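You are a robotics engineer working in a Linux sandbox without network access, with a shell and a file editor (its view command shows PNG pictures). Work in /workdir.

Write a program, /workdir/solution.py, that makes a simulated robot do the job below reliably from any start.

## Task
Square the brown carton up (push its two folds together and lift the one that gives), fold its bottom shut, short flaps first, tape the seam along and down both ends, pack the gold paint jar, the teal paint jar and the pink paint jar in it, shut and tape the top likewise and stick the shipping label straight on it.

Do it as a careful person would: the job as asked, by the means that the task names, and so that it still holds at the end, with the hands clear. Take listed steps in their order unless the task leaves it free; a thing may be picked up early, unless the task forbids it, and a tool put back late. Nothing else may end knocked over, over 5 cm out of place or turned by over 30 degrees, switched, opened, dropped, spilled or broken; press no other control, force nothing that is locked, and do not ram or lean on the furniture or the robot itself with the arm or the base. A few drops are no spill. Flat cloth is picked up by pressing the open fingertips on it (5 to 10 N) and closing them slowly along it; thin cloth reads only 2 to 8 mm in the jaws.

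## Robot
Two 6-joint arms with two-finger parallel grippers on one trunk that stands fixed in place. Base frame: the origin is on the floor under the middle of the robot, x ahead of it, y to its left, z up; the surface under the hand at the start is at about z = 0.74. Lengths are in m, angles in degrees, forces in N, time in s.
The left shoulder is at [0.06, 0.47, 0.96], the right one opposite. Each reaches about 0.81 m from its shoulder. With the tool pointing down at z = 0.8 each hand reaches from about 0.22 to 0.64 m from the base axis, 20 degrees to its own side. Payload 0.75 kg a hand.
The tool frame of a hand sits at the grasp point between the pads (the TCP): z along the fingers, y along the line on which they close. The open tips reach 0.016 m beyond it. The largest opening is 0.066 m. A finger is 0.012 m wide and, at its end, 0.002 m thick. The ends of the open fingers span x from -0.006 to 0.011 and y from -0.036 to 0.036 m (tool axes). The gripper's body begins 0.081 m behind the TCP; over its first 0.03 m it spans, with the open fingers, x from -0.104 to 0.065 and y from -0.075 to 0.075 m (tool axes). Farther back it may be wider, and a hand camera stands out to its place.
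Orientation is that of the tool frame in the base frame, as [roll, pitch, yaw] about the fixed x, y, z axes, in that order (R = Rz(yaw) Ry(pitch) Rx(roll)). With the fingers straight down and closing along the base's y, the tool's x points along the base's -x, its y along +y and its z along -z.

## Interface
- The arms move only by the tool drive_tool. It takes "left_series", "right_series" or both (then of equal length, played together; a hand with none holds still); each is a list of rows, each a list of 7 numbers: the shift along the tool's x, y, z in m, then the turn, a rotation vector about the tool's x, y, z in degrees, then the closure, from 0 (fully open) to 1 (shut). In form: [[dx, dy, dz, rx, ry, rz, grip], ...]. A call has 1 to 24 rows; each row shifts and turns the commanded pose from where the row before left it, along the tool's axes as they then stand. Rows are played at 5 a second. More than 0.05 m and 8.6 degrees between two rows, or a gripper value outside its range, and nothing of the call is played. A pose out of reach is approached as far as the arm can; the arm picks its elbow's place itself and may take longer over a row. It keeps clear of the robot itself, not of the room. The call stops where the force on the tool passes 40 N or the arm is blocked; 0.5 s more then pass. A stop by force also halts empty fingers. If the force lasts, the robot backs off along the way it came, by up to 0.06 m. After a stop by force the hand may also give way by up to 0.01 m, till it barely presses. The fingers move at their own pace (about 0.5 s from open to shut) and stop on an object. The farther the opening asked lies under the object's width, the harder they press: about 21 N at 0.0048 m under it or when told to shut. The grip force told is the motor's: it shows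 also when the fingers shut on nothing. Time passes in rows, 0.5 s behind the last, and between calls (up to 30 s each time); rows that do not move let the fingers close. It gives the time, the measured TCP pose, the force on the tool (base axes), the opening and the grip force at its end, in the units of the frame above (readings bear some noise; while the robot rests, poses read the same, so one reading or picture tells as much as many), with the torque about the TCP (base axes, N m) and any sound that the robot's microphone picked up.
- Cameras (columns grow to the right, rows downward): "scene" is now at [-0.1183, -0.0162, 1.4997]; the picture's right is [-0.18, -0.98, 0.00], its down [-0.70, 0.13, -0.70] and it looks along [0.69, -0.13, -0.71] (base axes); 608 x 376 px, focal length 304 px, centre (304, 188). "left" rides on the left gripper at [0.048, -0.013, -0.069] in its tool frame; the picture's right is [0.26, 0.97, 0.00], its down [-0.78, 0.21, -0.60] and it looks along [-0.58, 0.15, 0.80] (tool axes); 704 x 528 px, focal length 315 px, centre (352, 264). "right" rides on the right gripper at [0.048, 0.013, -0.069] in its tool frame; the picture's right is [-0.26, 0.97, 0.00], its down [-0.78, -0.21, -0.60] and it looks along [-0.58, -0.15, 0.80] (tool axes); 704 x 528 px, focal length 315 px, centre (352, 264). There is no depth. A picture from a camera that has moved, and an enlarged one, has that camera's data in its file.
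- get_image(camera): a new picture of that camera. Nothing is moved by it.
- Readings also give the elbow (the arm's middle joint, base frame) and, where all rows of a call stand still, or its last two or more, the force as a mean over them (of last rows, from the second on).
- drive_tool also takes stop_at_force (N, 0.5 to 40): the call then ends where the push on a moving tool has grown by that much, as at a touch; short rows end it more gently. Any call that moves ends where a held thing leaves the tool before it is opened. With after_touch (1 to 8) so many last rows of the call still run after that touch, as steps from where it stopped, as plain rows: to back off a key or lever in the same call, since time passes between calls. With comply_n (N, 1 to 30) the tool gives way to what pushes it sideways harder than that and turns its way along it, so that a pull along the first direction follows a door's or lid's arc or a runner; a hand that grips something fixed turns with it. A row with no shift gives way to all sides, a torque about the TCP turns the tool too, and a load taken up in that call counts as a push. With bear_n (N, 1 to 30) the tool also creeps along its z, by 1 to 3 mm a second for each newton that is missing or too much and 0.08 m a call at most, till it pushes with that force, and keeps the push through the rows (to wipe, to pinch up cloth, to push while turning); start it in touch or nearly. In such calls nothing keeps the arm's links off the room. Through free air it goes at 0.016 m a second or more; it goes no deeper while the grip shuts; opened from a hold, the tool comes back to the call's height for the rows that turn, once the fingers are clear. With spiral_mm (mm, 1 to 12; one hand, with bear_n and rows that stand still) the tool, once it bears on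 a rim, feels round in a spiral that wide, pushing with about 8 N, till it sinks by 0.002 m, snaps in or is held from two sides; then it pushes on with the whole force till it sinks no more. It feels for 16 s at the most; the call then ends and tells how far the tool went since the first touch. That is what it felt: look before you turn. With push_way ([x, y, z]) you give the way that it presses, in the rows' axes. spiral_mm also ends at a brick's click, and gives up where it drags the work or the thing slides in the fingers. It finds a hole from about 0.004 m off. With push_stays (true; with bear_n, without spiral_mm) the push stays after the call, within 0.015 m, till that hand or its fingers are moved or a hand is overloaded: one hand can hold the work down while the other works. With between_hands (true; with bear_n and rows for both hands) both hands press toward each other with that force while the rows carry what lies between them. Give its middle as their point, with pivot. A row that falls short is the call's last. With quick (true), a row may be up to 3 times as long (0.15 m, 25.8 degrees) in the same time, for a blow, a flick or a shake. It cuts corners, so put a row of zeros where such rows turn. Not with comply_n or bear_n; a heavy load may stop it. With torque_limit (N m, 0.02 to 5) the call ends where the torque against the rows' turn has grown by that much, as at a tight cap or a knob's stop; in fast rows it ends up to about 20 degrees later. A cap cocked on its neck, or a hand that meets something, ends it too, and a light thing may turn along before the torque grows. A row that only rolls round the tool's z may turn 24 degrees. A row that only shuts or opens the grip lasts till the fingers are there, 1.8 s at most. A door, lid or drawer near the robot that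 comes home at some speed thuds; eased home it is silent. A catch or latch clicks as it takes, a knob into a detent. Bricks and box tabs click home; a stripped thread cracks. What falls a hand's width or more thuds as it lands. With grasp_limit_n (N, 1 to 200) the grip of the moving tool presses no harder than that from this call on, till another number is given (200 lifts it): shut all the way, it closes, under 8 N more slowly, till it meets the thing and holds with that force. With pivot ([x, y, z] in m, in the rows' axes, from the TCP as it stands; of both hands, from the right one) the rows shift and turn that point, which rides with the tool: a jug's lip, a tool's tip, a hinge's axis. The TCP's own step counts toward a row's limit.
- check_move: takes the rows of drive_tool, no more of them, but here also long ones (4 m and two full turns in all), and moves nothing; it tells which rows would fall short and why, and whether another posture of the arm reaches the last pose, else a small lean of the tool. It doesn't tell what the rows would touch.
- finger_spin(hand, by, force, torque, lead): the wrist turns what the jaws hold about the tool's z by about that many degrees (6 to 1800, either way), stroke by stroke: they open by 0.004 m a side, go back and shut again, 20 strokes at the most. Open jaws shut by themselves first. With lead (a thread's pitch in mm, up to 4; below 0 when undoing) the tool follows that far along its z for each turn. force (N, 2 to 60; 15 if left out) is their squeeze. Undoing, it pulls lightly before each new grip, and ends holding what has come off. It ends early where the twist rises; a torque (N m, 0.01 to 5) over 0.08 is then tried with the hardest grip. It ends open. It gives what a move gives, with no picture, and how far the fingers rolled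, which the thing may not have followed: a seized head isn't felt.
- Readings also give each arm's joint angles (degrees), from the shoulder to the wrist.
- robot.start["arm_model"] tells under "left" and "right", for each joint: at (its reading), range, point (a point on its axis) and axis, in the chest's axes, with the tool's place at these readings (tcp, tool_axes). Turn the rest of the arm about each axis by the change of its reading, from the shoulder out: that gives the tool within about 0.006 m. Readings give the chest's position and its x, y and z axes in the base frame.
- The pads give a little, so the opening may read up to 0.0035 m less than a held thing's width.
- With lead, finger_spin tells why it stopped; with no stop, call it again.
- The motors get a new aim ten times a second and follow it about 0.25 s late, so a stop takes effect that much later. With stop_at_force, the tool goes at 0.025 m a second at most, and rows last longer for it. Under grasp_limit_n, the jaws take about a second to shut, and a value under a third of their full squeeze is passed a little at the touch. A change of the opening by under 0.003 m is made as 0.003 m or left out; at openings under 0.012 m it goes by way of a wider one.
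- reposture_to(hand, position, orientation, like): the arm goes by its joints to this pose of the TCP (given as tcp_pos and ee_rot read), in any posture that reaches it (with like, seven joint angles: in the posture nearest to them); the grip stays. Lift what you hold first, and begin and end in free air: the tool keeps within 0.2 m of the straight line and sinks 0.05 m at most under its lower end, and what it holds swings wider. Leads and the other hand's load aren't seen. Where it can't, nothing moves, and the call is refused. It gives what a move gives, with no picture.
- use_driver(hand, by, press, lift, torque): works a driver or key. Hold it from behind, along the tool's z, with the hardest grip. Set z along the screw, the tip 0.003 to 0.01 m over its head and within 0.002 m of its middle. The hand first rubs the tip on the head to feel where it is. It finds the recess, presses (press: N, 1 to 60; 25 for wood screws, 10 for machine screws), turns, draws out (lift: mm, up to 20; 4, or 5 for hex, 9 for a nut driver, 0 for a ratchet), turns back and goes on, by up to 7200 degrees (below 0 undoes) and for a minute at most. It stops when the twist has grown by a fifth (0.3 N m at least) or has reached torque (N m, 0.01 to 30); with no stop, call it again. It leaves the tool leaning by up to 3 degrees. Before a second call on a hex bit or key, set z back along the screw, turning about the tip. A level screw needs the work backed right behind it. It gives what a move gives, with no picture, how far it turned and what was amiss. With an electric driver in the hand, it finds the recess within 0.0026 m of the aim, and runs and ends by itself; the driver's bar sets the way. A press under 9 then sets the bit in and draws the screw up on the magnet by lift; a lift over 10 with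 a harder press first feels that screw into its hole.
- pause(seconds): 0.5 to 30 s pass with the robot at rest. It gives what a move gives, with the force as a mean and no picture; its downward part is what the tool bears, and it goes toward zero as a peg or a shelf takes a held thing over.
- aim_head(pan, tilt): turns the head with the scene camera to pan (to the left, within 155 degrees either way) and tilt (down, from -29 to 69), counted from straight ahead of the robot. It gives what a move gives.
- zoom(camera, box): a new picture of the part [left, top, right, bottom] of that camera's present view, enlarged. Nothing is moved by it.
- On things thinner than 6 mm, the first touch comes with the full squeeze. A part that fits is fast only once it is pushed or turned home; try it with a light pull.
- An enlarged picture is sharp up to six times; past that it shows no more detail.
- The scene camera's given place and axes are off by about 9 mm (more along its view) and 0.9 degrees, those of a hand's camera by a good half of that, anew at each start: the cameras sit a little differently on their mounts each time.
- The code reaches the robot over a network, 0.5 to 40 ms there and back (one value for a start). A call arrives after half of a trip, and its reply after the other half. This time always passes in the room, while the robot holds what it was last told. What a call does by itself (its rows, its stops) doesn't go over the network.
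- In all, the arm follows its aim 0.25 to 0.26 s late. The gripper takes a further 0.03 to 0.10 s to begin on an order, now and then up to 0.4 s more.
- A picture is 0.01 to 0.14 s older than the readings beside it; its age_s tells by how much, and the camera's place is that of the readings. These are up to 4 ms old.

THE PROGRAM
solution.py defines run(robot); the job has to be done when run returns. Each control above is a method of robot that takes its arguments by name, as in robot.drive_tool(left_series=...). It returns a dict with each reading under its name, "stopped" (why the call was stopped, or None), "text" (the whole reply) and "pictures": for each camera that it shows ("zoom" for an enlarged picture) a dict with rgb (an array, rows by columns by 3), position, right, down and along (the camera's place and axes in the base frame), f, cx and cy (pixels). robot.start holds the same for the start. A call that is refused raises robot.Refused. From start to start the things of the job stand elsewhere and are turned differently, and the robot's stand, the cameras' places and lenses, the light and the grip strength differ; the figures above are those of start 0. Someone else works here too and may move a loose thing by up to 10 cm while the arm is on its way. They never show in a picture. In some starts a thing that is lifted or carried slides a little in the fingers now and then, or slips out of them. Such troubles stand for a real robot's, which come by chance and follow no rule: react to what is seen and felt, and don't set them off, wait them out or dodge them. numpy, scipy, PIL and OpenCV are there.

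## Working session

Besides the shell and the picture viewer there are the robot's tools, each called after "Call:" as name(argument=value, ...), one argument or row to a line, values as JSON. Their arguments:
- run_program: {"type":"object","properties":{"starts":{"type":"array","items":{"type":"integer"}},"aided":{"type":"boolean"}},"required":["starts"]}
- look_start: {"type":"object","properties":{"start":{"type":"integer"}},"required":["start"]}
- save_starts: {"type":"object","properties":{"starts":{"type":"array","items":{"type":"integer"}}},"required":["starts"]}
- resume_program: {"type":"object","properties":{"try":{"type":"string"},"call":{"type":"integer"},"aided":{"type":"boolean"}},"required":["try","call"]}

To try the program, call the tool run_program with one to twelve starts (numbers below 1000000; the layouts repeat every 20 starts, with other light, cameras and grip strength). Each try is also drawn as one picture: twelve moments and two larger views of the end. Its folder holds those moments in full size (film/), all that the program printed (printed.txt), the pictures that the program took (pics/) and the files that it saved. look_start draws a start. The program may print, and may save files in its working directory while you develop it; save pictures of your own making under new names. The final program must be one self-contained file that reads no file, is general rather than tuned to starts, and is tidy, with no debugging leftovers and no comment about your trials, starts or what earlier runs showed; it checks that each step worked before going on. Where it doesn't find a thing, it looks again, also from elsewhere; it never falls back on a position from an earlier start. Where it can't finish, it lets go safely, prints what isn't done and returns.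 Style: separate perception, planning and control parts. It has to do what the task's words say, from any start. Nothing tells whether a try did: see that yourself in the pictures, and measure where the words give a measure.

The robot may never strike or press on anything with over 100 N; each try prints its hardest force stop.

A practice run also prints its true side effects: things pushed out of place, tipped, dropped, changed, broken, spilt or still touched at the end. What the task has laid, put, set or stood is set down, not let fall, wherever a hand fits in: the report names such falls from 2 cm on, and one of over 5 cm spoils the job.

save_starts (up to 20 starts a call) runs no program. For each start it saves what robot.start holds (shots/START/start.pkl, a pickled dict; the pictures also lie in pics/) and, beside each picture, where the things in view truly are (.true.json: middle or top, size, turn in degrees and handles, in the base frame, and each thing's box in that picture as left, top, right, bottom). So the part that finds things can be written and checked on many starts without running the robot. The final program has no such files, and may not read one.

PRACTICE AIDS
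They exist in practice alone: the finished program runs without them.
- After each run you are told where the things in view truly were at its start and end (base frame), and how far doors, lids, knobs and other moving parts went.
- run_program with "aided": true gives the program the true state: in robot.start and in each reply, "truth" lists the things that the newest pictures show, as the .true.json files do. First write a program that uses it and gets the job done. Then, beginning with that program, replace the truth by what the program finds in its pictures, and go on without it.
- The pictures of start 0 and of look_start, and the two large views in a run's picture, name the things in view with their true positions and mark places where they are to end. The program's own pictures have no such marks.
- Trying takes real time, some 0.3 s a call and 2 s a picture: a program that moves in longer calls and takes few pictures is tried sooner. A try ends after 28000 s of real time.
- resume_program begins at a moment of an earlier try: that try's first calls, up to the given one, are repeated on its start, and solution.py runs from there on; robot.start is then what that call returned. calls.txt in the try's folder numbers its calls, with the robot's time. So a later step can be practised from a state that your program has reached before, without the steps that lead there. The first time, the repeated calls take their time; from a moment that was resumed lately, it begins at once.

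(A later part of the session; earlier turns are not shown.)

```bash
cd /workdir; cat src/d_plan.py
```

```text
# =====================================================================================================
# Planning
# =====================================================================================================

DOWN = axes(-UP, y=(0, 1, 0))
FINGERTIP = vec(0.002, 0, 0.016)


def aimed(azimuth, tilt):
    """Fingers down, and tilted to point toward the azimuth."""
    return rz(azimuth) @ ry(-tilt) @ DOWN


def tip_at(point, R):
    """The tool's pose that puts the middle of the fingertips at the point."""
    return Pose(np.asarray(point) - R @ FINGERTIP, R)


def bearing(hand, point):
    return atan(*(point - shoulder(hand))[1::-1])


def stretch(hand, pose):
    return norm(pose @ (0, 0, -HAND) - shoulder(hand))


def eased(hand, pose, limit=0.58):
    """The pose, leant about the fingertips toward the shoulder as far as the arm's reach needs it."""
    tip = pose @ FINGERTIP
    axis = unit(np.cross(-pose.R[:, 2], shoulder(hand) - tip))
    leant = (tip_at(tip, turn(degrees * axis) @ pose.R) for degrees in range(0, 46, 3))
    return min(leant, key=lambda each: max(stretch(hand, each), limit))


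# ----- where the hands go at the carton ---------------------------------------------------------------

FOLD_TILT = {"left": 36, "right": 33}


def at_fold(floor, hand, y, z, tilt=None, x=-0.005):
    """The shut fingers beside the lying carton, their thin edge along its fold."""
    tilt = FOLD_TILT[hand] if tilt is None else tilt
    return floor @ tip_at((x, y, z), axes((0, -SIDE[hand] * sin(tilt), -cos(tilt)), x=(-1, 0, 0)))


def fold_y(hand):
    return LENGTH / 2 if hand == "left" else -LENGTH / 2 - WIDTH


def beside_fold(flat, hand, gap, z, tilt, x):
    return at_fold(flat.floor, hand, fold_y(hand) + SIDE[hand] * gap, z, tilt, x)


def on_arc(floor, angle, push=0.0, inward=0.0, z=0.007):
    """The right hand in the fold that rises."""
    radius = WIDTH - inward
    return at_fold(floor, "right", -LENGTH / 2 - 0.002 - radius * cos(angle) + push, z + radius * sin(angle))


def raising(floor, angle, along, z=0.0):
    """The left hand in its fold, which it lifts along the wall's slope."""
    point = LENGTH / 2 + 0.0015 - along * cos(angle) + 0.002 * sin(angle), z + along * sin(angle)
    return at_fold(floor, "left", *point, tilt=np.interp(along, (0, 0.015, 0.035, 0.06), (36, 42, 50, 58)))


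def pinch(carton, hand, out=0.0, back=0.0, tilt=None, slant=0.0, deep=0.02):
    """The grip on the edge of a short flap that is bent out."""
    s, tilt = SIDE[hand], out if tilt is None else tilt
    edge = carton.hinge("short", hand) @ Pose((0, 0, 0), rx(-out)) @ Pose((0, 0, FLAP), rx(out - tilt))
    z = vec(-s * sin(slant), 0, -cos(slant))
    return edge @ Pose((0, 0, -deep) - back * z, axes(z, y=(0, s, 0)))


def lying_pinch(carton, hand, slant, out, back=0.0, lift=0.0):
    """The same grip for standing the carton up: it is taken from above, and as if the carton were square."""
    level = (carton.pose @ carton.but(skew=0.0).pose.inverse()).shifted(0, 0, lift)
    return level @ pinch(carton.but(skew=0.0), hand, out, back, slant=slant, deep=0.018)


def turning(first, last, count=6):
    return [first.toward(last, k / count) for k in range(count + 1)]


def behind_flap(carton, kind, hand, angle, radius, slack, up=0.0):
    """The point behind a flap that is folded in by the angle, in its hinge's frame."""
    off = CARD + slack * cos(min(angle, 90))
    return vec(0, -CARD / 2 - radius * sin(angle) + off * cos(angle), radius * cos(angle) + off * sin(angle) + up)


def push_short(carton, hand, angle, radius=0.052, up=0.0):
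    R = axes((0, -sin(25), -cos(25)), x=(0, -1, 0))
    point = behind_flap(carton, "short", hand, angle, radius, 0.006, up)
    return carton.hinge("short", hand) @ Pose(point - R @ (0, 0, FINGERTIP[2]), R)


def crimp(carton, hand, y, z):
    """The open jaws astride the short wall and its flap."""
    return carton.hinge("short", hand) @ tip_at((-0.018, y, z), axes((-sin(12), 0, -cos(12)), x=(1, 0, 0)))


HOLD_AT = -0.045


def on_seam(carton, across, z):
    """The left hand over the seam, its jaws across it."""
    rim = carton.rim
    R = eased("left", tip_at(rim @ (HOLD_AT, 0, -0.013), aimed(rim.yaw - 22, 30)), 0.575).R
    return tip_at(rim @ (HOLD_AT, across, z), R)


def push_long(carton, hand, angle, radius=None, up=0.0):
    hinge = carton.hinge("long", hand)
    if hand == "left":
        radius = 0.052 if radius is None else radius
        slack = 0.002 + (FLAP - radius) * 0.4 * cos(min(angle * 1.6, 90)) / max(cos(angle), 0.3)
        point = behind_flap(carton, "long", hand, angle, radius, slack, up)
        return tip_at(hinge @ (point + (HOLD_AT, 0, 0)), on_seam(carton, 0, 0).R)
    point = behind_flap(carton, "long", hand, angle, 0.045 if radius is None else radius, 0.004, up)
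    return hinge @ tip_at(point - (HOLD_AT + 0.016, 0, 0), rz(28) @ axes((0, -sin(41), -cos(41)), x=(1, 0, 0)))


def beside_seam(carton, along, across, z):
    """The left hand on its flap, leaning out of the tape gun's way."""
    return carton.rim @ tip_at((along, across, z), rx(-45) @ aimed(0, 10))


def hug(carton, hand, first, last, gap, lift=0.0):
    """The open fingertips on a short wall, set for a move from the first carton to the last."""
    out = vec(-SIDE[hand], 0, 0)
    down = unit(-first.pose.R[2] - last.pose.R[2])
    R = axes(down * sin(42) - out * cos(42), x=down + out)
    middle = vec(0, 0, 0.008 if first.roll == LYING else 0)
    return (carton.pose @ Pose(middle + out * (LENGTH / 2 + CARD + gap) - R @ (-0.006, 0, 0.016), R)).shifted(0, 0, lift)


# ----- the jars ---------------------------------------------------------------------------------------

JAR_GRIP = 0.061
# Where each jar is let down and where it ends, along and across the seam, and the hand's azimuth and tilt.
BERTHS = (((0, 0.036), (-0.002, 0.053), 0, 15), ((0, -0.036), (-0.002, -0.053), 180, 15), ((0.024, 0), (0.006, 0), 180, 8))


def jar_grip(foot, azimuth, tilt, up=0.0):
    return Pose(foot + (JAR_GRIP + up) * UP, aimed(azimuth, tilt))


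def tilt_for(hand, *feet):
    """The least tilt with which the hand reaches jars at these places."""
    return min(range(0, 46, 5), key=lambda tilt: max(
        0.575, *(stretch(hand, jar_grip(foot, bearing(hand, foot), tilt, up)) for foot in feet for up in (0, 0.09))))


def in_berth(carton, berth, spot, up):
    floor = carton.pose @ (*spot, 0)
    return jar_grip(vec(*floor[:2], TABLE + CARD), carton.heading + berth[2], berth[3], up)


# ----- the tape gun -----------------------------------------------------------------------------------

def handle_grip(pitch, along=-0.197, across=0.0315, up=-0.006):
    """The tool in the gun's frame."""
    return Pose((along, across, up), axes((sin(pitch), 0, -cos(pitch)), y=(0, -1, 0)))


# The gun is taken at 35 degrees, and swings down in the jaws till it rests against the hand.
TAKING_GRIP, WORKING_GRIP = handle_grip(35), handle_grip(49, -0.205, 0.035, -0.008)


def gun_pickup(gun):
    """The ways down to the handle, up with the gun on its nose, and round till its roll faces the work."""
    grip = gun @ TAKING_GRIP.p
    yaw = max(gun.yaw, bearing("right", grip) + 16)

    def at(pitch, swing=0.0, up=0.0, lag=0.0):
        nose = rz(yaw + swing) @ ry(pitch) @ (vec(0.012, 0.0315, -GUN_AXIS_HEIGHT) - TAKING_GRIP.p)
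        return Pose((*grip[:2], TABLE - nose[2] + up), rz(yaw + swing) @ ry(lag) @ TAKING_GRIP.R)

    return ([at(0, up=0.065), at(0)], [at(pitch, pitch / 2) for pitch in (10, 20, 30, 34)],
            [at(pitch, swing, up, pitch - 26) for pitch, swing, up in
             ((50, 35, 0.05), (65, 70, 0.1), (65, 100, 0.14), (65, 130, 0.14))])


def roller_at(carton, along, z, lean, across=0.0):
    """The gun's frame with the roller over the seam; the handle leans toward the robot."""
    return carton.rim @ Pose((along, across, z), ry(-lean) @ np.column_stack([(0, 0, -1), (1, 0, 0), (0, -1, 0)]))


TAPE_ROUTE = ((0.17, 0.03, -10), (0.15, -0.025, -25), (0.11, -0.025, -25), (0.1, 0.035, 8), (0.1, 0.01, 8),
              (-0.095, 0.01, 8), (-0.138, 0.025, 50), (-0.135, -0.015, 68), (-0.12, -0.045, 66), (-0.16, 0.06, 15))


# ----- the label --------------------------------------------------------------------------------------

LABEL_PINCH = -0.04


def label_grip(label, tilt, along=0.0, up=0.0, back=0.0, azimuth=0.0):
    """The jaws above and below the label's near end."""
    R = rz(azimuth) @ ry(tilt) @ axes((1, 0, 0), y=UP)
    return label @ Pose(vec(LABEL_PINCH + along, 0, up) - R @ (FINGERTIP + (0, 0, back)), R)


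def label_place(carton):
    """On the left half of the top, lying along the seam."""
    return carton.rim @ Pose((0, 0.031, 0.002))


def on_label(label, along, across, z):
    return label @ tip_at((along, across, z), rz(135) @ aimed(0, 25))


# ----- room to move -----------------------------------------------------------------------------------

# Balls (x, y, z, radius) that fill a hand, in its tool frame, and the tape gun, in its own.
HAND_BALLS = np.array([(0, 0.057, -0.092, 0.02), (0, -0.057, -0.092, 0.02), (0, 0.025, -0.098, 0.028),
                       (0, -0.025, -0.098, 0.028), (-0.082, 0, -0.108, 0.03), (-0.045, 0, -0.11, 0.026),
                       (0.052, 0.013, -0.072, 0.014), (0.052, -0.013, -0.072, 0.014), (0, 0, -0.14, 0.035),
                       (0, 0, -0.2, 0.045), (0.002, 0, -0.045, 0.022), (0.002, 0, -0.015, 0.012), (0.002, 0, 0.01, 0.004)])
GUN_BALLS = np.array([(-0.108 + 0.028 * cos(a), 0.06 + 0.028 * sin(a), 0, 0.031) for a in range(0, 360, 60)]
                     + [(x, 0.033, 0, 0.019) for x in (-0.18, -0.23, -0.275)] + [(0, 0, z, 0.015) for z in (-0.015, 0.015)])


def balls_at(pose, balls):
    return np.column_stack([pose @ balls[:, :3], balls[:, 3]])


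def arm_balls(hand, pose, joints):
    """The hand and the forearm."""
    wrist = pose @ (0, 0, -HAND)
    elbow = shoulder(hand) + rz(-SIDE[hand] * joints[0]) @ ry(joints[1] + ELBOW_OFFSET) @ UP * UPPER_ARM
    forearm = [(*(wrist + share * (elbow - wrist)), 0.035) for share in (0.25, 0.5)]
    return np.vstack([balls_at(pose, HAND_BALLS), forearm])


def carton_balls(carton):
    corners = carton.shape[:, [0, 1, 4, 5]]
    points = np.concatenate([corners, (corners + corners[:, [2, 3, 0, 1]]) / 2]).reshape(-1, 3)
    return np.column_stack([points, np.zeros(len(points))])


def shortfall(have, comfortable):
    return np.maximum(0.0, 1 - have / comfortable) ** 2


class Room:
    """What stands about on the table, as columns, and how hard it makes a move."""

    CELL, CORNER, CELLS = 0.008, vec(0.0, -0.9, TABLE), (110, 230, 40)

    def __init__(self, shape, table_edge):
        self.table_edge = table_edge
        heights = np.zeros(self.CELLS[:2], np.float32)
        for part in sorted(PLATE + list(shape), key=lambda part: part[:, 2].max()):
            corners = np.int32((part[:, 1::-1] - self.CORNER[1::-1]) / self.CELL * 16)
            cv2.fillConvexPoly(heights, cv2.convexHull(corners), part[:, 2].max() - TABLE, cv2.LINE_8, 4)
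        solid = np.arange(self.CELLS[2]) * self.CELL < heights[..., None]
        self.distance = (ndimage.distance_transform_edt(~solid) - ndimage.distance_transform_edt(solid)) * self.CELL

    def gap(self, balls):
        cells = ((balls[:, :3] - self.CORNER) / self.CELL).T
        return (ndimage.map_coordinates(self.distance, cells, order=1, mode="nearest") - balls[:, 3]).min()

    def carton_strain(self, *cartons):
        """About 1 where the carton touches something or comes near to falling off the table."""
        return max(shortfall(self.gap(carton_balls(carton)), 0.025) + shortfall(carton.x - self.table_edge - 0.065, 0.025)
                   for carton in cartons)

    def strain(self, hand, poses, grip=None, comfortable=0.025):
        """About 1 where the arm, going through the poses, touches something or is at the end of its reach or a joint."""
        reachable = [within_reach(hand, pose) for pose in poses]
        joints = np.array([joints_for(hand, pose) for pose in reachable])
        balls = [arm_balls(hand, pose, angles) for pose, angles in zip(poses, joints)]
        balls += [balls_at(pose @ grip.inverse(), GUN_BALLS) for pose in poses if grip is not None]
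        return (shortfall(self.gap(np.vstack(balls)), comfortable)
                + shortfall(0.602 - max(stretch(hand, pose) for pose in poses), 0.025)
                + shortfall(max(joint_spare(wrist_kept(joints, flipped)) for flipped in (False, True)), 12))

    def both(self, way):
        return sum(self.strain(hand, way(hand)) for hand in HANDS)


def easiest(strain, usual, steps):
    """The numbers near the usual ones with the least strain."""
    def score(x):
        return -strain(x) - 0.004 * np.sum(((x - usual) / steps) ** 2)

    return climb(score, usual, steps, 2)[0]


# ----- the places at which the carton is worked on ----------------------------------------------------

LEANING_SKEW = 33.0
OVERBENT_SKEW = -50.0


def opening_strain(room, flat, slant):
    floor, leaning = flat.floor, flat.skewed(LEANING_SKEW)
    ways = {"left": [beside_fold(flat, "left", 0.018, 0, None, -0.005), raising(floor, 80, 0.035), raising(floor, 115, 0.06)],
            "right": [beside_fold(flat, "right", 0.018, 0, None, -0.005), on_arc(floor, 60), on_arc(floor, 115)]}
    return (room.carton_strain(flat, flat.skewed(-26.0)) + room.both(ways.get)
            + room.both(lambda hand: [lying_pinch(leaning, hand, slant, 8, 0.035), lying_pinch(leaning, hand, slant, 25)]))


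def plan_opening(room, flat):
    """Where the flat carton is opened."""
    best = easiest(lambda x: opening_strain(room, flat.at(x), x[3]), vec(0.39, flat.y, 0, 45), vec(0.015, 0.04, 5, 5))
    return flat.at(best)


def slide_strain(room, flat, goal, grip):
    return sum(room.strain(hand, [beside_fold(carton, hand, 0.014, z, tilt, grip[2]) for carton in (flat, goal) for z in (0, 0.05)],
                           comfortable=0.015) for hand, tilt in zip(HANDS, grip))


def plan_slide(room, flat, goal):
    """The two hands' tilts and their place along the folds."""
    return easiest(lambda x: slide_strain(room, flat, goal, x) + shortfall(0.1 - abs(x[2]), 0.03), vec(15, 15, 0), vec(5, 5, 0.02))


def standing_strain(room, lying, standing, slant):
    way = turning(lying, standing, 3)
    return (room.carton_strain(*way, standing.but(skew=OVERBENT_SKEW))
            + room.both(lambda hand: [lying_pinch(lying, hand, slant, 8, 0.035)]
                        + [lying_pinch(each, hand, slant, 25, lift=0.024 * (each is not way[0])) for each in way]
                        + [lying_pinch(standing, hand, slant, 10, 0.045)])
            + room.both(lambda hand: [pinch(standing, hand, 7, 0.045, 12), pinch(standing.but(skew=OVERBENT_SKEW), hand, 12)]))


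def plan_standing(room, lying):
    """Where the lying carton is stood up, and the hands' slant for it."""
    standing = lying.but(roll=STANDING)
    best = easiest(lambda x: standing_strain(room, lying, standing.at(x), x[3]), vec(0.38, 0, 0, 45), vec(0.015, 0.04, 6, 4))
    return standing.at(best), best[3]


def taping_strain(room, carton):
    shut = carton.but(flaps=FLAPS_SHUT)
    left = [on_seam(shut, 0, -0.013), push_long(carton, "left", -30, 0.07, 0.03), beside_seam(shut, 0, 0.05, 0)]
    right = [push_long(carton, "right", -30, 0.07, 0.03), push_long(carton, "right", 90)]
    return (room.carton_strain(carton) + room.strain("left", left) + room.strain("right", right)
            + room.strain("right", [roller_at(shut, *point) @ WORKING_GRIP for point in TAPE_ROUTE], WORKING_GRIP)
            + room.both(lambda hand: [pinch(carton, hand, 10, 0.045)])
            + room.both(lambda hand: [push_short(carton, hand, -25, 0.06), push_short(carton, hand, 97)])
            + room.both(lambda hand: [crimp(carton, hand, -0.015, z) for z in (0.055, -0.025)]))


def hug_strain(room, first, last):
    way = turning(first, last, 2)
    return room.carton_strain(*way) + room.both(
        lambda hand: [hug(way[0], hand, first, last, 0.035), hug(way[1], hand, first, last, 0, 0.022),
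                      hug(way[2], hand, first, last, 0.035)])


def lying_after(taped):
    """The carton with its taped end up, told from its open end."""
    return taped.but(roll=UPSIDE_DOWN, flaps=FLAPS_OPEN, other_flaps=FLAPS_SHUT)


def plan_taping(room, carton):
    """Where the standing carton is shut and taped."""
    def strain(x):
        upside_down = lying_after(carton.at(x))
        turned = upside_down.but(roll=LYING)
        tipping = room.both(lambda hand: [hug(upside_down, hand, upside_down, turned, 0.035)])
        return taping_strain(room, carton.at(x)) + (tipping if carton.other_flaps == FLAPS_OPEN else 0)

    return carton.at(easiest(strain, vec(0.385, -0.11, 52), vec(0.015, 0.03, 5)))


def packing_strain(room, carton):
    berths = sum(room.strain("left", [in_berth(carton, berth, berth[0], 0.19), in_berth(carton, berth, berth[1], 0)])
                 for berth in BERTHS)
    return berths + room.both(lambda hand: [pinch(carton, hand, 10, 0.045)])


def plan_hug(room, carton):
    """Where the next quarter turn of the carton ends."""
    turned = carton.but(roll=carton.roll + 90)
    upright = carton.but(roll=STANDING)

    def strain(x):
        if turned.roll == STANDING:
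            return hug_strain(room, carton, turned.at(x)) + packing_strain(room, turned.at(x))
        return hug_strain(room, carton, turned.at(x)) + hug_strain(room, turned.at(x), upright.at(x))

    usual = vec(0.385, 0.02, 0) if turned.roll == STANDING else vec(0.4, -0.03, 10)
    return turned.at(easiest(strain, usual, vec(0.015, 0.04, 8)))


def label_route(label, tilt, azimuth):
    return [label_grip(label, tilt, back=0.04, azimuth=azimuth), label_grip(label, tilt, azimuth=azimuth),
            label_grip(label, tilt, -0.06, 0.04, azimuth=azimuth)]


def plan_label(room, label):
    """The hand's tilt and azimuth for taking the label, and the strain of it."""
    def strain(x):
        return room.strain("left", label_route(label, *x), comfortable=0.015)

    best = easiest(strain, vec(15, 0), vec(3, 4))
    return best, strain(best)
```

```bash
cd /workdir; cat src/e_control.py src/z_dev.py; cat tools/study.py tools/b.sh tools/pt.py tools/dry.py
```

```text
# =====================================================================================================
# Control
# =====================================================================================================

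OPEN, SHUT = 0.0, 1.0
FULL_OPENING = 0.066
FINGERTIP = vec(0.002, 0, 0.016)
EASING = (0.015, 0.006, 0.002)


class Trouble(Exception):
    """A step did not work."""


def closure(opening):
    return 1 - opening / FULL_OPENING


def tip_at(point, R):
    """The tool's pose that puts the middle of the fingertips at the point."""
    return Pose(np.asarray(point) - R @ FINGERTIP, R)


class Arm:
    """Turns wanted poses into rows. Each joint is led by its friction and its sag, so that it gets there."""

    def __init__(self, name, pose, grip):
        self.name, self.grip, self.trim = name, grip, np.zeros(6)
        self.restart(pose)

    def restart(self, pose):
        self.want = self.sent = pose
        self.joints, self.way = joints_for(self.name, within_reach(self.name, pose)), np.zeros(6)

    def led(self, pose):
        """What to ask for so that the tool comes to rest at the pose."""
        joints = joints_for(self.name, within_reach(self.name, pose))
        out = norm((pose @ (0, 0, -0.1) - shoulder(self.name))[:2])
        friction = vec(0.14, 0.12 + 2.1 * out, 0.46, 0.18, 0.25, 0.2)
        sag = vec(0, 3.35 * out - 0.27, 0.42, 0, 0, 0)
        return tool_at(self.name, joints + self.way * friction - sag - self.trim)

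    def row_to(self, pose, grip):
        joints = joints_for(self.name, within_reach(self.name, pose))
        self.way = np.clip(self.way + wrap(joints - self.joints) / 0.15, -1, 1)
        step = self.sent.inverse() @ self.led(pose)
        shift, rotation = step.p, turn_of(step.R)
        share = min(1, 0.049 / max(norm(shift), 1e-9), 8.5 / max(norm(rotation), 1e-9))
        self.sent = self.sent @ Pose(share * shift, turn(share * rotation))
        self.want, self.joints, self.grip = pose, joints, grip
        return [float(x) for x in (*(share * shift), *(share * rotation), grip)]

    def learn_trim(self, measured):
        joints = joints_for(self.name, within_reach(self.name, measured))
        self.trim = np.clip(self.trim + 0.8 * wrap(joints - self.joints), -2.5, 2.5)
        self.joints = joints


class Control:
    """Moves the hands through poses in the base frame."""

    def __init__(self, robot):
        self.robot, self.reading, self.sounds = robot, robot.start, []
        self.arms = {hand: Arm(hand, self.pose(hand), OPEN) for hand in HANDS}

    def call(self, name, **arguments):
        reply = getattr(self.robot, name)(**arguments)
        if "left_tcp_pos" in reply:
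            self.reading = reply
        for line in reply["text"].splitlines():
            if line.startswith("heard:"):
                self.sounds += line[6:].replace(",", " ").split()
        return reply

    def pose(self, hand):
        R = Rotation.from_euler("xyz", self.reading[hand + "_ee_rot"], degrees=True).as_matrix()
        return Pose(self.reading[hand + "_tcp_pos"], R)

    def want(self, hand):
        return self.arms[hand].want

    def opening(self, hand):
        return self.reading[hand + "_width"]

    def move(self, step=0.03, swing=6.0, ease=True, **arguments):
        """left, right: a pose, a closure or a list of these; both lists are played together, entry by entry.

        Other arguments go to drive_tool. Tells whether the move ran to its end.
        """
        paths = {hand: arguments.pop(hand) for hand in HANDS if hand in arguments}
        paths = {hand: path if isinstance(path, list) else [path] for hand, path in paths.items()}
        now = {hand: (self.want(hand), self.arms[hand].grip) for hand in paths}
        rows, last = [], max(map(len, paths.values())) - 1
        for index in range(last + 1):
            goal, count, size = {}, 1, 0
            for hand, path in paths.items():
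                entry, (pose, grip) = path[min(index, len(path) - 1)], now[hand]
                goal[hand] = (entry, grip) if isinstance(entry, Pose) else (pose, entry)
                way = pose.inverse() @ goal[hand][0]
                count = max(count, int(np.ceil(max(norm(way.p) / step, norm(turn_of(way.R)) / swing) - 1e-6)))
                size = max(size, norm(way.p) + 0.003 * norm(turn_of(way.R)))
                count = max(count, int(np.ceil(wrist_travel(hand, pose, goal[hand][0]) / 9)))
            shares = [(k + 1) / count for k in range(count)]
            if index == last and ease:
                shares[-1:] = [1 - left / size for left in EASING if left < 0.7 * size / count] + [1]
            rows += [{hand: (now[hand][0].toward(pose, share), grip) for hand, (pose, grip) in goal.items()}
                     for share in shares]
            now = goal
        for first in range(0, len(rows), 24):
            series = {hand + "_series": [self.arms[hand].row_to(*row[hand]) for row in rows[first:first + 24]]
                      for hand in paths}
            reply = self.call("drive_tool", **series, **arguments)
            for hand in paths:
                arm = self.arms[hand]
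                if reply["stopped"]:
                    arm.restart(self.pose(hand))
                elif f"{hand} hand out of reach" in reply["text"]:
                    arm.want, arm.sent = self.pose(hand), arm.led(self.pose(hand))
            if reply["stopped"]:
                return False
        return True

    def settle(self, *hands, tolerance=0.003, rounds=2):
        """In free air: takes out what is left between the wanted and the read pose."""
        for _ in range(rounds):
            off = [hand for hand in hands if norm(self.pose(hand).p - self.want(hand).p) > tolerance]
            if not off:
                return
            for hand in off:
                self.arms[hand].learn_trim(self.pose(hand))
            self.move(**{hand: self.want(hand) for hand in off})

    def reposture(self, hand, pose, *path):
        """Goes by the joints to the pose, in a posture from which the path can be played."""
        like = np.insert(posture_for(hand, pose, *path), 2, 0)
        pose = within_reach(hand, pose)
        orientation = Rotation.from_matrix(pose.R).as_euler("xyz", degrees=True)
        self.call("reposture_to", hand=hand, position=pose.p.tolist(), orientation=orientation.tolist(),
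                  like=like.tolist())
        self.arms[hand].restart(pose)

    def joints(self, hand):
        """The joints of the wanted pose, in the posture that the arm is in."""
        read = np.delete(self.reading[hand + "_joint angles"], 2)
        joints = joints_for(hand, within_reach(hand, self.want(hand)))
        return min((joints, flip_wrist(joints)), key=lambda option: norm(wrap(option - read)))

    def glide(self, hand, pose, *path, **arguments):
        """Goes to the pose with the joints turning evenly, into a posture from which the path can be played."""
        first, last = self.joints(hand), posture_for(hand, pose, *path)
        count = int(np.ceil(np.abs(last - first).max() / 5 + 1e-9))
        way = [tool_at(hand, first + (last - first) * (k + 1) / count) for k in range(count - 1)]
        return self.move(**{hand: way + [pose]}, **arguments)

# ---------------- development harness (not part of the final program) ----------------
import pickle, os, json, time, traceback
np.set_printoptions(precision=4, suppress=True, linewidth=200)
_LOG = open('log.txt', 'w')
def log(*a): print(*a, file=_LOG, flush=True)
class Spy:
    """wraps robot: counts calls, keeps truth, logs"""
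    def __init__(s, robot):
        s._r = robot; s.start = robot.start; s.Refused = robot.Refused; s.n = 0; s.T = {}; s.fresh = {}; s.c = None; s.upd(robot.start); s.tag = ''
    def upd(s, r):
        if r.get('truth'):
            s.fresh = {t['name']: t for t in r['truth']}; s.T.update(s.fresh)
    def __getattr__(s, name):
        def f(**kw):
            r = getattr(s._r, name)(**kw); s.n += 1; s.upd(r)
            if name in ('drive_tool', 'reposture_to') and s.c is not None:
                for h in HANDS:
                    if h + '_series' in kw:
                        p = np.array(r[h + '_tcp_pos']); w = s.c.want(h); R = Rotation.from_euler('xyz', r[h + '_ee_rot'], degrees=True).as_matrix()
                        log(f"#{s.n} t={r['time_s']} {h[0]} p={np.round(p,3)} e={np.round((p-w.p)*1000).astype(int)} r={np.round(turn_of(R@w.R.T)).astype(int)} F={np.round(r[h+'_ft_force']).astype(int)} w={r[h+'_width']} g={r[h+'_gripper_force']:.0f} room={joint_room(h,w):.0f}")
                extra = [l for l in r['text'].split('\n') if 'joints allow' not in l and 'stops so far' not in l and 'mean force' not in l and l.split(':')[0].replace('left_','').replace('right_','') not in ('stopped','time_s','tcp_pos','ee_rot','ft_force','ft_torque','width','gripper_force','joint angles','elbow','chest position','chest axes','head pan, tilt')]
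                if r['stopped'] or any(extra): log('   !!', r['stopped'], extra)
            elif 'heard' in r.get('text',''): log(f'   !! ({name} #{s.n})',[l for l in r['text'].split('\n') if 'heard' in l])
            return r
        return f
    def carton(s, tag=''):
        o = []; fl = []
        for n, t in s.fresh.items():
            if n == 'brown carton': o.insert(0, f"C{t['centre']} yaw{t['yaw']} tilt{t['tilt']}")
            elif n.startswith('brown carton') and 'now' in t:
                k = ''.join(w[0] for w in n.split()[2:])
                if abs(t['now']) > .7: fl.append(k + f"={t['now']:.0f}")
            elif n != 'brown carton inside' and n.startswith('brown carton') or 'tape' in n and 'gun' not in n: o.append(str(t))
        log('   TRUTH', tag, ' '.join(o + sorted(fl)))
def project(p, X):
    d = np.asarray(X, float) - p['position']; z = d @ p['along']
    return np.stack([p['cx'] + p['f'] * (d @ p['right']) / z, p['cy'] + p['f'] * (d @ p['down']) / z], -1)
class Dev:
    def __init__(s, robot, state=None):
        s.spy = Spy(robot); s.c = Control(s.spy); s.spy.c = s.c; s.view = robot.start['pictures'].get('scene'); s.v = {}
        if state:
            d = pickle.load(open(state, 'rb')); s.spy.n = d['n']; s.view = d['view']; s.v = d['v']; s.spy.T = {**d['T'], **s.spy.T}
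            for h in HANDS:
                a = s.c.arms[h]
                for k, v in d['arms'][h].items(): setattr(a, k, Pose(*v) if k in ('want', 'sent') else v)
    def save(s, name):
        arms = {h: {k: ((v.p, v.R) if isinstance(v, Pose) else v) for k, v in vars(a).items()} for h, a in s.c.arms.items()}
        view = {k: v for k, v in s.view.items() if k != 'rgb'}
        pickle.dump(dict(j={h: np.delete(s.c.reading[h + '_joint angles'], 2) for h in HANDS}, n=s.spy.n, view=view, v=s.v, arms=arms, T=s.spy.T), open(f'st_{name}.pkl', 'wb')); log(f'=== saved {name} at call {s.spy.n}')
    def aim(s, pan, tilt):
        s.c.call('aim_head', pan=pan, tilt=tilt); s.view = s.pic('scene')
    def pic(s, cam): return s.c.call('get_image', camera=cam)['pictures'][cam]
    def zoom(s, X, half):
        p = s.view; u, v = project(p, X); w = half * p['f'] / ((np.asarray(X) - p['position']) @ p['along']); H, W = 376, 608; hh = w * H / W
        u = np.clip(u, w, W - w); v = np.clip(v, hh, H - hh)
        return s.c.call('zoom', camera='scene', box=[int(u - w), int(v - hh), int(u + w), int(v + hh)])['pictures']['zoom']
from pt import *
exec(open('/workdir/src/d_plan.py').read())
import json
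np.set_printoptions(precision=3,suppress=True,linewidth=220)
def layout(s):
    st=pickle.load(open(f'/workdir/shots/{s}/start.pkl','rb')); p=st['pictures']['scene']; V=View(p); V=View(p,grey=table_grey(V)); T={}
    for f in glob.glob(f'/workdir/shots/{s}/pics/*.true.json'):
        for t in json.load(open(f))['things']: T[t['name']]=t
    dx,dy=np.round(np.array(T['purple t-shirt']['centre'][:2])-(.349,.253),2) if 'purple t-shirt' in T else (0,0)
    t=T['shipping label']; label=Pose(t['centre'],rz(t['yaw']+90))
    if 'carton leaflet' in T: t=T['carton leaflet']; leaf=on_table(*t['centre'][:2],t['yaw']+91.5)@Pose((-.079,0,0))
    else: leaf=find_leaflet(V)
    t=T['brown carton inside']; f=on_table(*t['top'][:2],t['yaw']+90)@(.042,-.075,0); flat=Carton(f[0],f[1],t['yaw']+90,LYING,FLAT_SKEW)
    gun=find_gun(V); 
    if gun is None: print('no gun',s); gun=on_table(.53+dx,-.63+dy,10,.029)
    shirts=[np.array([(.276,.334,0),(.246,.199,0),(.409,.165,0),(.397,.361,0)])+(dx,dy,.79),block((.52+dx,.68+dx),(.19+dy,.35+dy),(.795,))]
    return dict(V=V,T=T,dx=dx,dy=dy,label=label,leaf=leaf,flat=flat,gun=gun,fixed=shirts+placed(label,FEEDER)+placed(leaf,LEAFLET_BULK),edge=.19+dx)
if __name__=='__main__':
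  for s in (map(int,sys.argv[1:]) if sys.argv[1:] else range(20)):
    t0=time.time(); L=layout(s); room=Room(L['fixed']+placed(L['gun'],GUN),L['edge']); free=Room(L['fixed'],L['edge']); f=lambda c:np.round(c.place,3).tolist(); r=lambda x:round(float(x),2)
    goal=plan_opening(room,L['flat']); grip=plan_slide(room,L['flat'],goal); lying=goal.skewed(33.); st,slant=plan_standing(room,lying)
    t1=plan_taping(room,st.but(skew=0.)); u=lying_after(t1); h1=plan_hug(room,u); h2=plan_hug(room,h1); t2=plan_taping(room,h2)
    shut=t2.but(flaps=FLAPS_SHUT); lg,ls=plan_label(Room(L['fixed'][:2]+L['fixed'][3:]+[shut.shape.reshape(-1,3)],L['edge']),L['label'])
    print(s,(L['dx'].item(),L['dy'].item()),'edge',r(find_table_edge(L['V'])),'flat',f(L['flat']),'gun',L['gun'].p[:2],r(L['gun'].yaw),'\n   slide',grip,r(slide_strain(room,L['flat'],goal,grip)),'open',f(goal),r(opening_strain(room,goal,slant)),'stand',f(st),slant,r(standing_strain(room,lying,st,slant)),
      '\n   tape',f(t1),r(taping_strain(room,t1)),'h1',f(h1),r(hug_strain(room,u,h1)),'h2',f(h2),r(hug_strain(room,h1,h2)),r(packing_strain(room,h2)),'tape',f(t2),r(taping_strain(room,t2)),'label',lg,r(ls),round(time.time()-t0))
#!/bin/bash
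cd /workdir; cat src/a_geom.py src/e_control.py src/z_dev.py dev/common.py ${1:-dev/x.py} > solution.py; python3 -m py_compile solution.py
import pickle,glob,time,sys
for f in ('a_geom','b_things','c_percept'): exec(open(f'/workdir/src/{f}.py').read())
np.set_printoptions(precision=1,suppress=True,linewidth=200)
def surveys():
    for f in sorted(glob.glob('/workdir/runs/086_*/survey.pkl')):
        v=pickle.load(open(f,'rb')); P,T=v['P'],v['T']; M=mount_from([P[a] for a in((-75,62),(75,62))]); g=table_grey(View(P[0,52],M))
        yield f.split('start')[1].split('/')[0],{n:View(p,M,g) for n,p in P.items()},T
def overlay(view,shapes,k=2,gain=1.3,tag=''):
    im=cv2.resize(np.uint8(np.clip(view.picture['rgb'][...,::-1]*gain,0,255)),None,fx=k,fy=k,interpolation=cv2.INTER_CUBIC)
    for shape,col in zip(shapes,((0,255,0),(255,0,0),(0,0,255),(255,255,0))):
        for part in shape: cv2.polylines(im,[cv2.convexHull(np.int32(((view.pixels(part)+.5)*k-.5)*16))],True,col,1,cv2.LINE_AA,4)
    cv2.putText(im,tag,(4,16),0,.55,(0,255,255),1); return im
def sheet(ims,cols,name='/workdir/v/a.png'):
    h,w=max(i.shape[0] for i in ims),max(i.shape[1] for i in ims); out=np.zeros((h*-(-len(ims)//cols),w*cols,3),np.uint8)
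    for n,i in enumerate(ims): out[n//cols*h:n//cols*h+i.shape[0],n%cols*w:n%cols*w+i.shape[1]]=i
    cv2.imwrite(name,out)
"""dry.py [state.pkl]: runs solution.py on a kinematic stub (static truth); prints low joint rooms"""
import sys,os,pickle,runpy,numpy as np
from scipy.spatial.transform import Rotation as Ro
os.makedirs('/tmp/dry',exist_ok=True); os.chdir('/tmp/dry')
S=runpy.run_path('/workdir/solution.py'); Pose=S['Pose']; wrap=S['wrap']; JR=S['JOINT_RANGE']
def near(h,P,j0):
    j=S['joints_for'](h,S['within_reach'](h,P))
    return min((j0+wrap(o-j0) for o in (j,S['flip_wrist'](j))),key=lambda o:np.linalg.norm(o-j0))
class Fake:
    class Refused(Exception): pass
    def __init__(s,st):
        s.T=list(st['T'].values()); s.P={h:Pose(*st['arms'][h]['want']) for h in S['HANDS']}; s.g={h:st['arms'][h]['grip'] for h in s.P}; s.n=0
        s.j={h:np.array(st['j'][h]) if 'j' in st else S['posture_for'](h,s.P[h]) for h in s.P}
        s.view=dict(st['view'],rgb=np.zeros((376,608,3),np.uint8)); s.start=s.r()
    def r(s):
        o=dict(time_s=0,stopped=None,text='',truth=s.T,pictures={k:s.view for k in('scene','left','right','zoom')})
        for h,P in s.P.items(): o.update({h+'_joint angles':list(np.insert(s.j[h],2,0)),h+'_tcp_pos':list(P.p),h+'_ee_rot':list(Ro.from_matrix(P.R).as_euler('xyz',degrees=True)),h+'_ft_force':[0,0,0],h+'_ft_torque':[0,0,0],h+'_width':max(.004,.066*(1-s.g[h])),h+'_gripper_force':20*s.g[h]})
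        return o
    def __getattr__(s,name):
        def f(**k):
            s.n+=1
            if name=='drive_tool':
                for h in s.P:
                    room=180; far=0
                    for r in k.get(h+'_series',[]):
                        s.P[h]=s.P[h]@Pose(r[:3],S['turn'](r[3:6])); s.g[h]=r[6]; s.j[h]=near(h,s.P[h],s.j[h])
                        room=min(room,np.minimum(s.j[h]-JR[:,0],JR[:,1]-s.j[h]).min()); far=max(far,S['norm'](S['within_reach'](h,s.P[h]).p-s.P[h].p))
                    if room<10 or far>0 or s.j[h][2]<30: print('call',s.n,h,'room',round(room),'far',round(far,3),np.round(s.P[h].p,3),np.round(s.j[h]))
            if name=='reposture_to':
                s.P[k['hand']]=Pose(k['position'],Ro.from_euler('xyz',k['orientation'],degrees=True).as_matrix()); s.j[k['hand']]=np.delete(k['like'],2)
            return s.r()
        return f
import re
st=sys.argv[1] if len(sys.argv)>1 else re.findall(r"Dev\(robot,'([^']+)'",open('/workdir/solution.py').read())[-1]
R=Fake(pickle.load(open(st,'rb'))); S['run'](R); print('dry ok',R.n,'calls')
```

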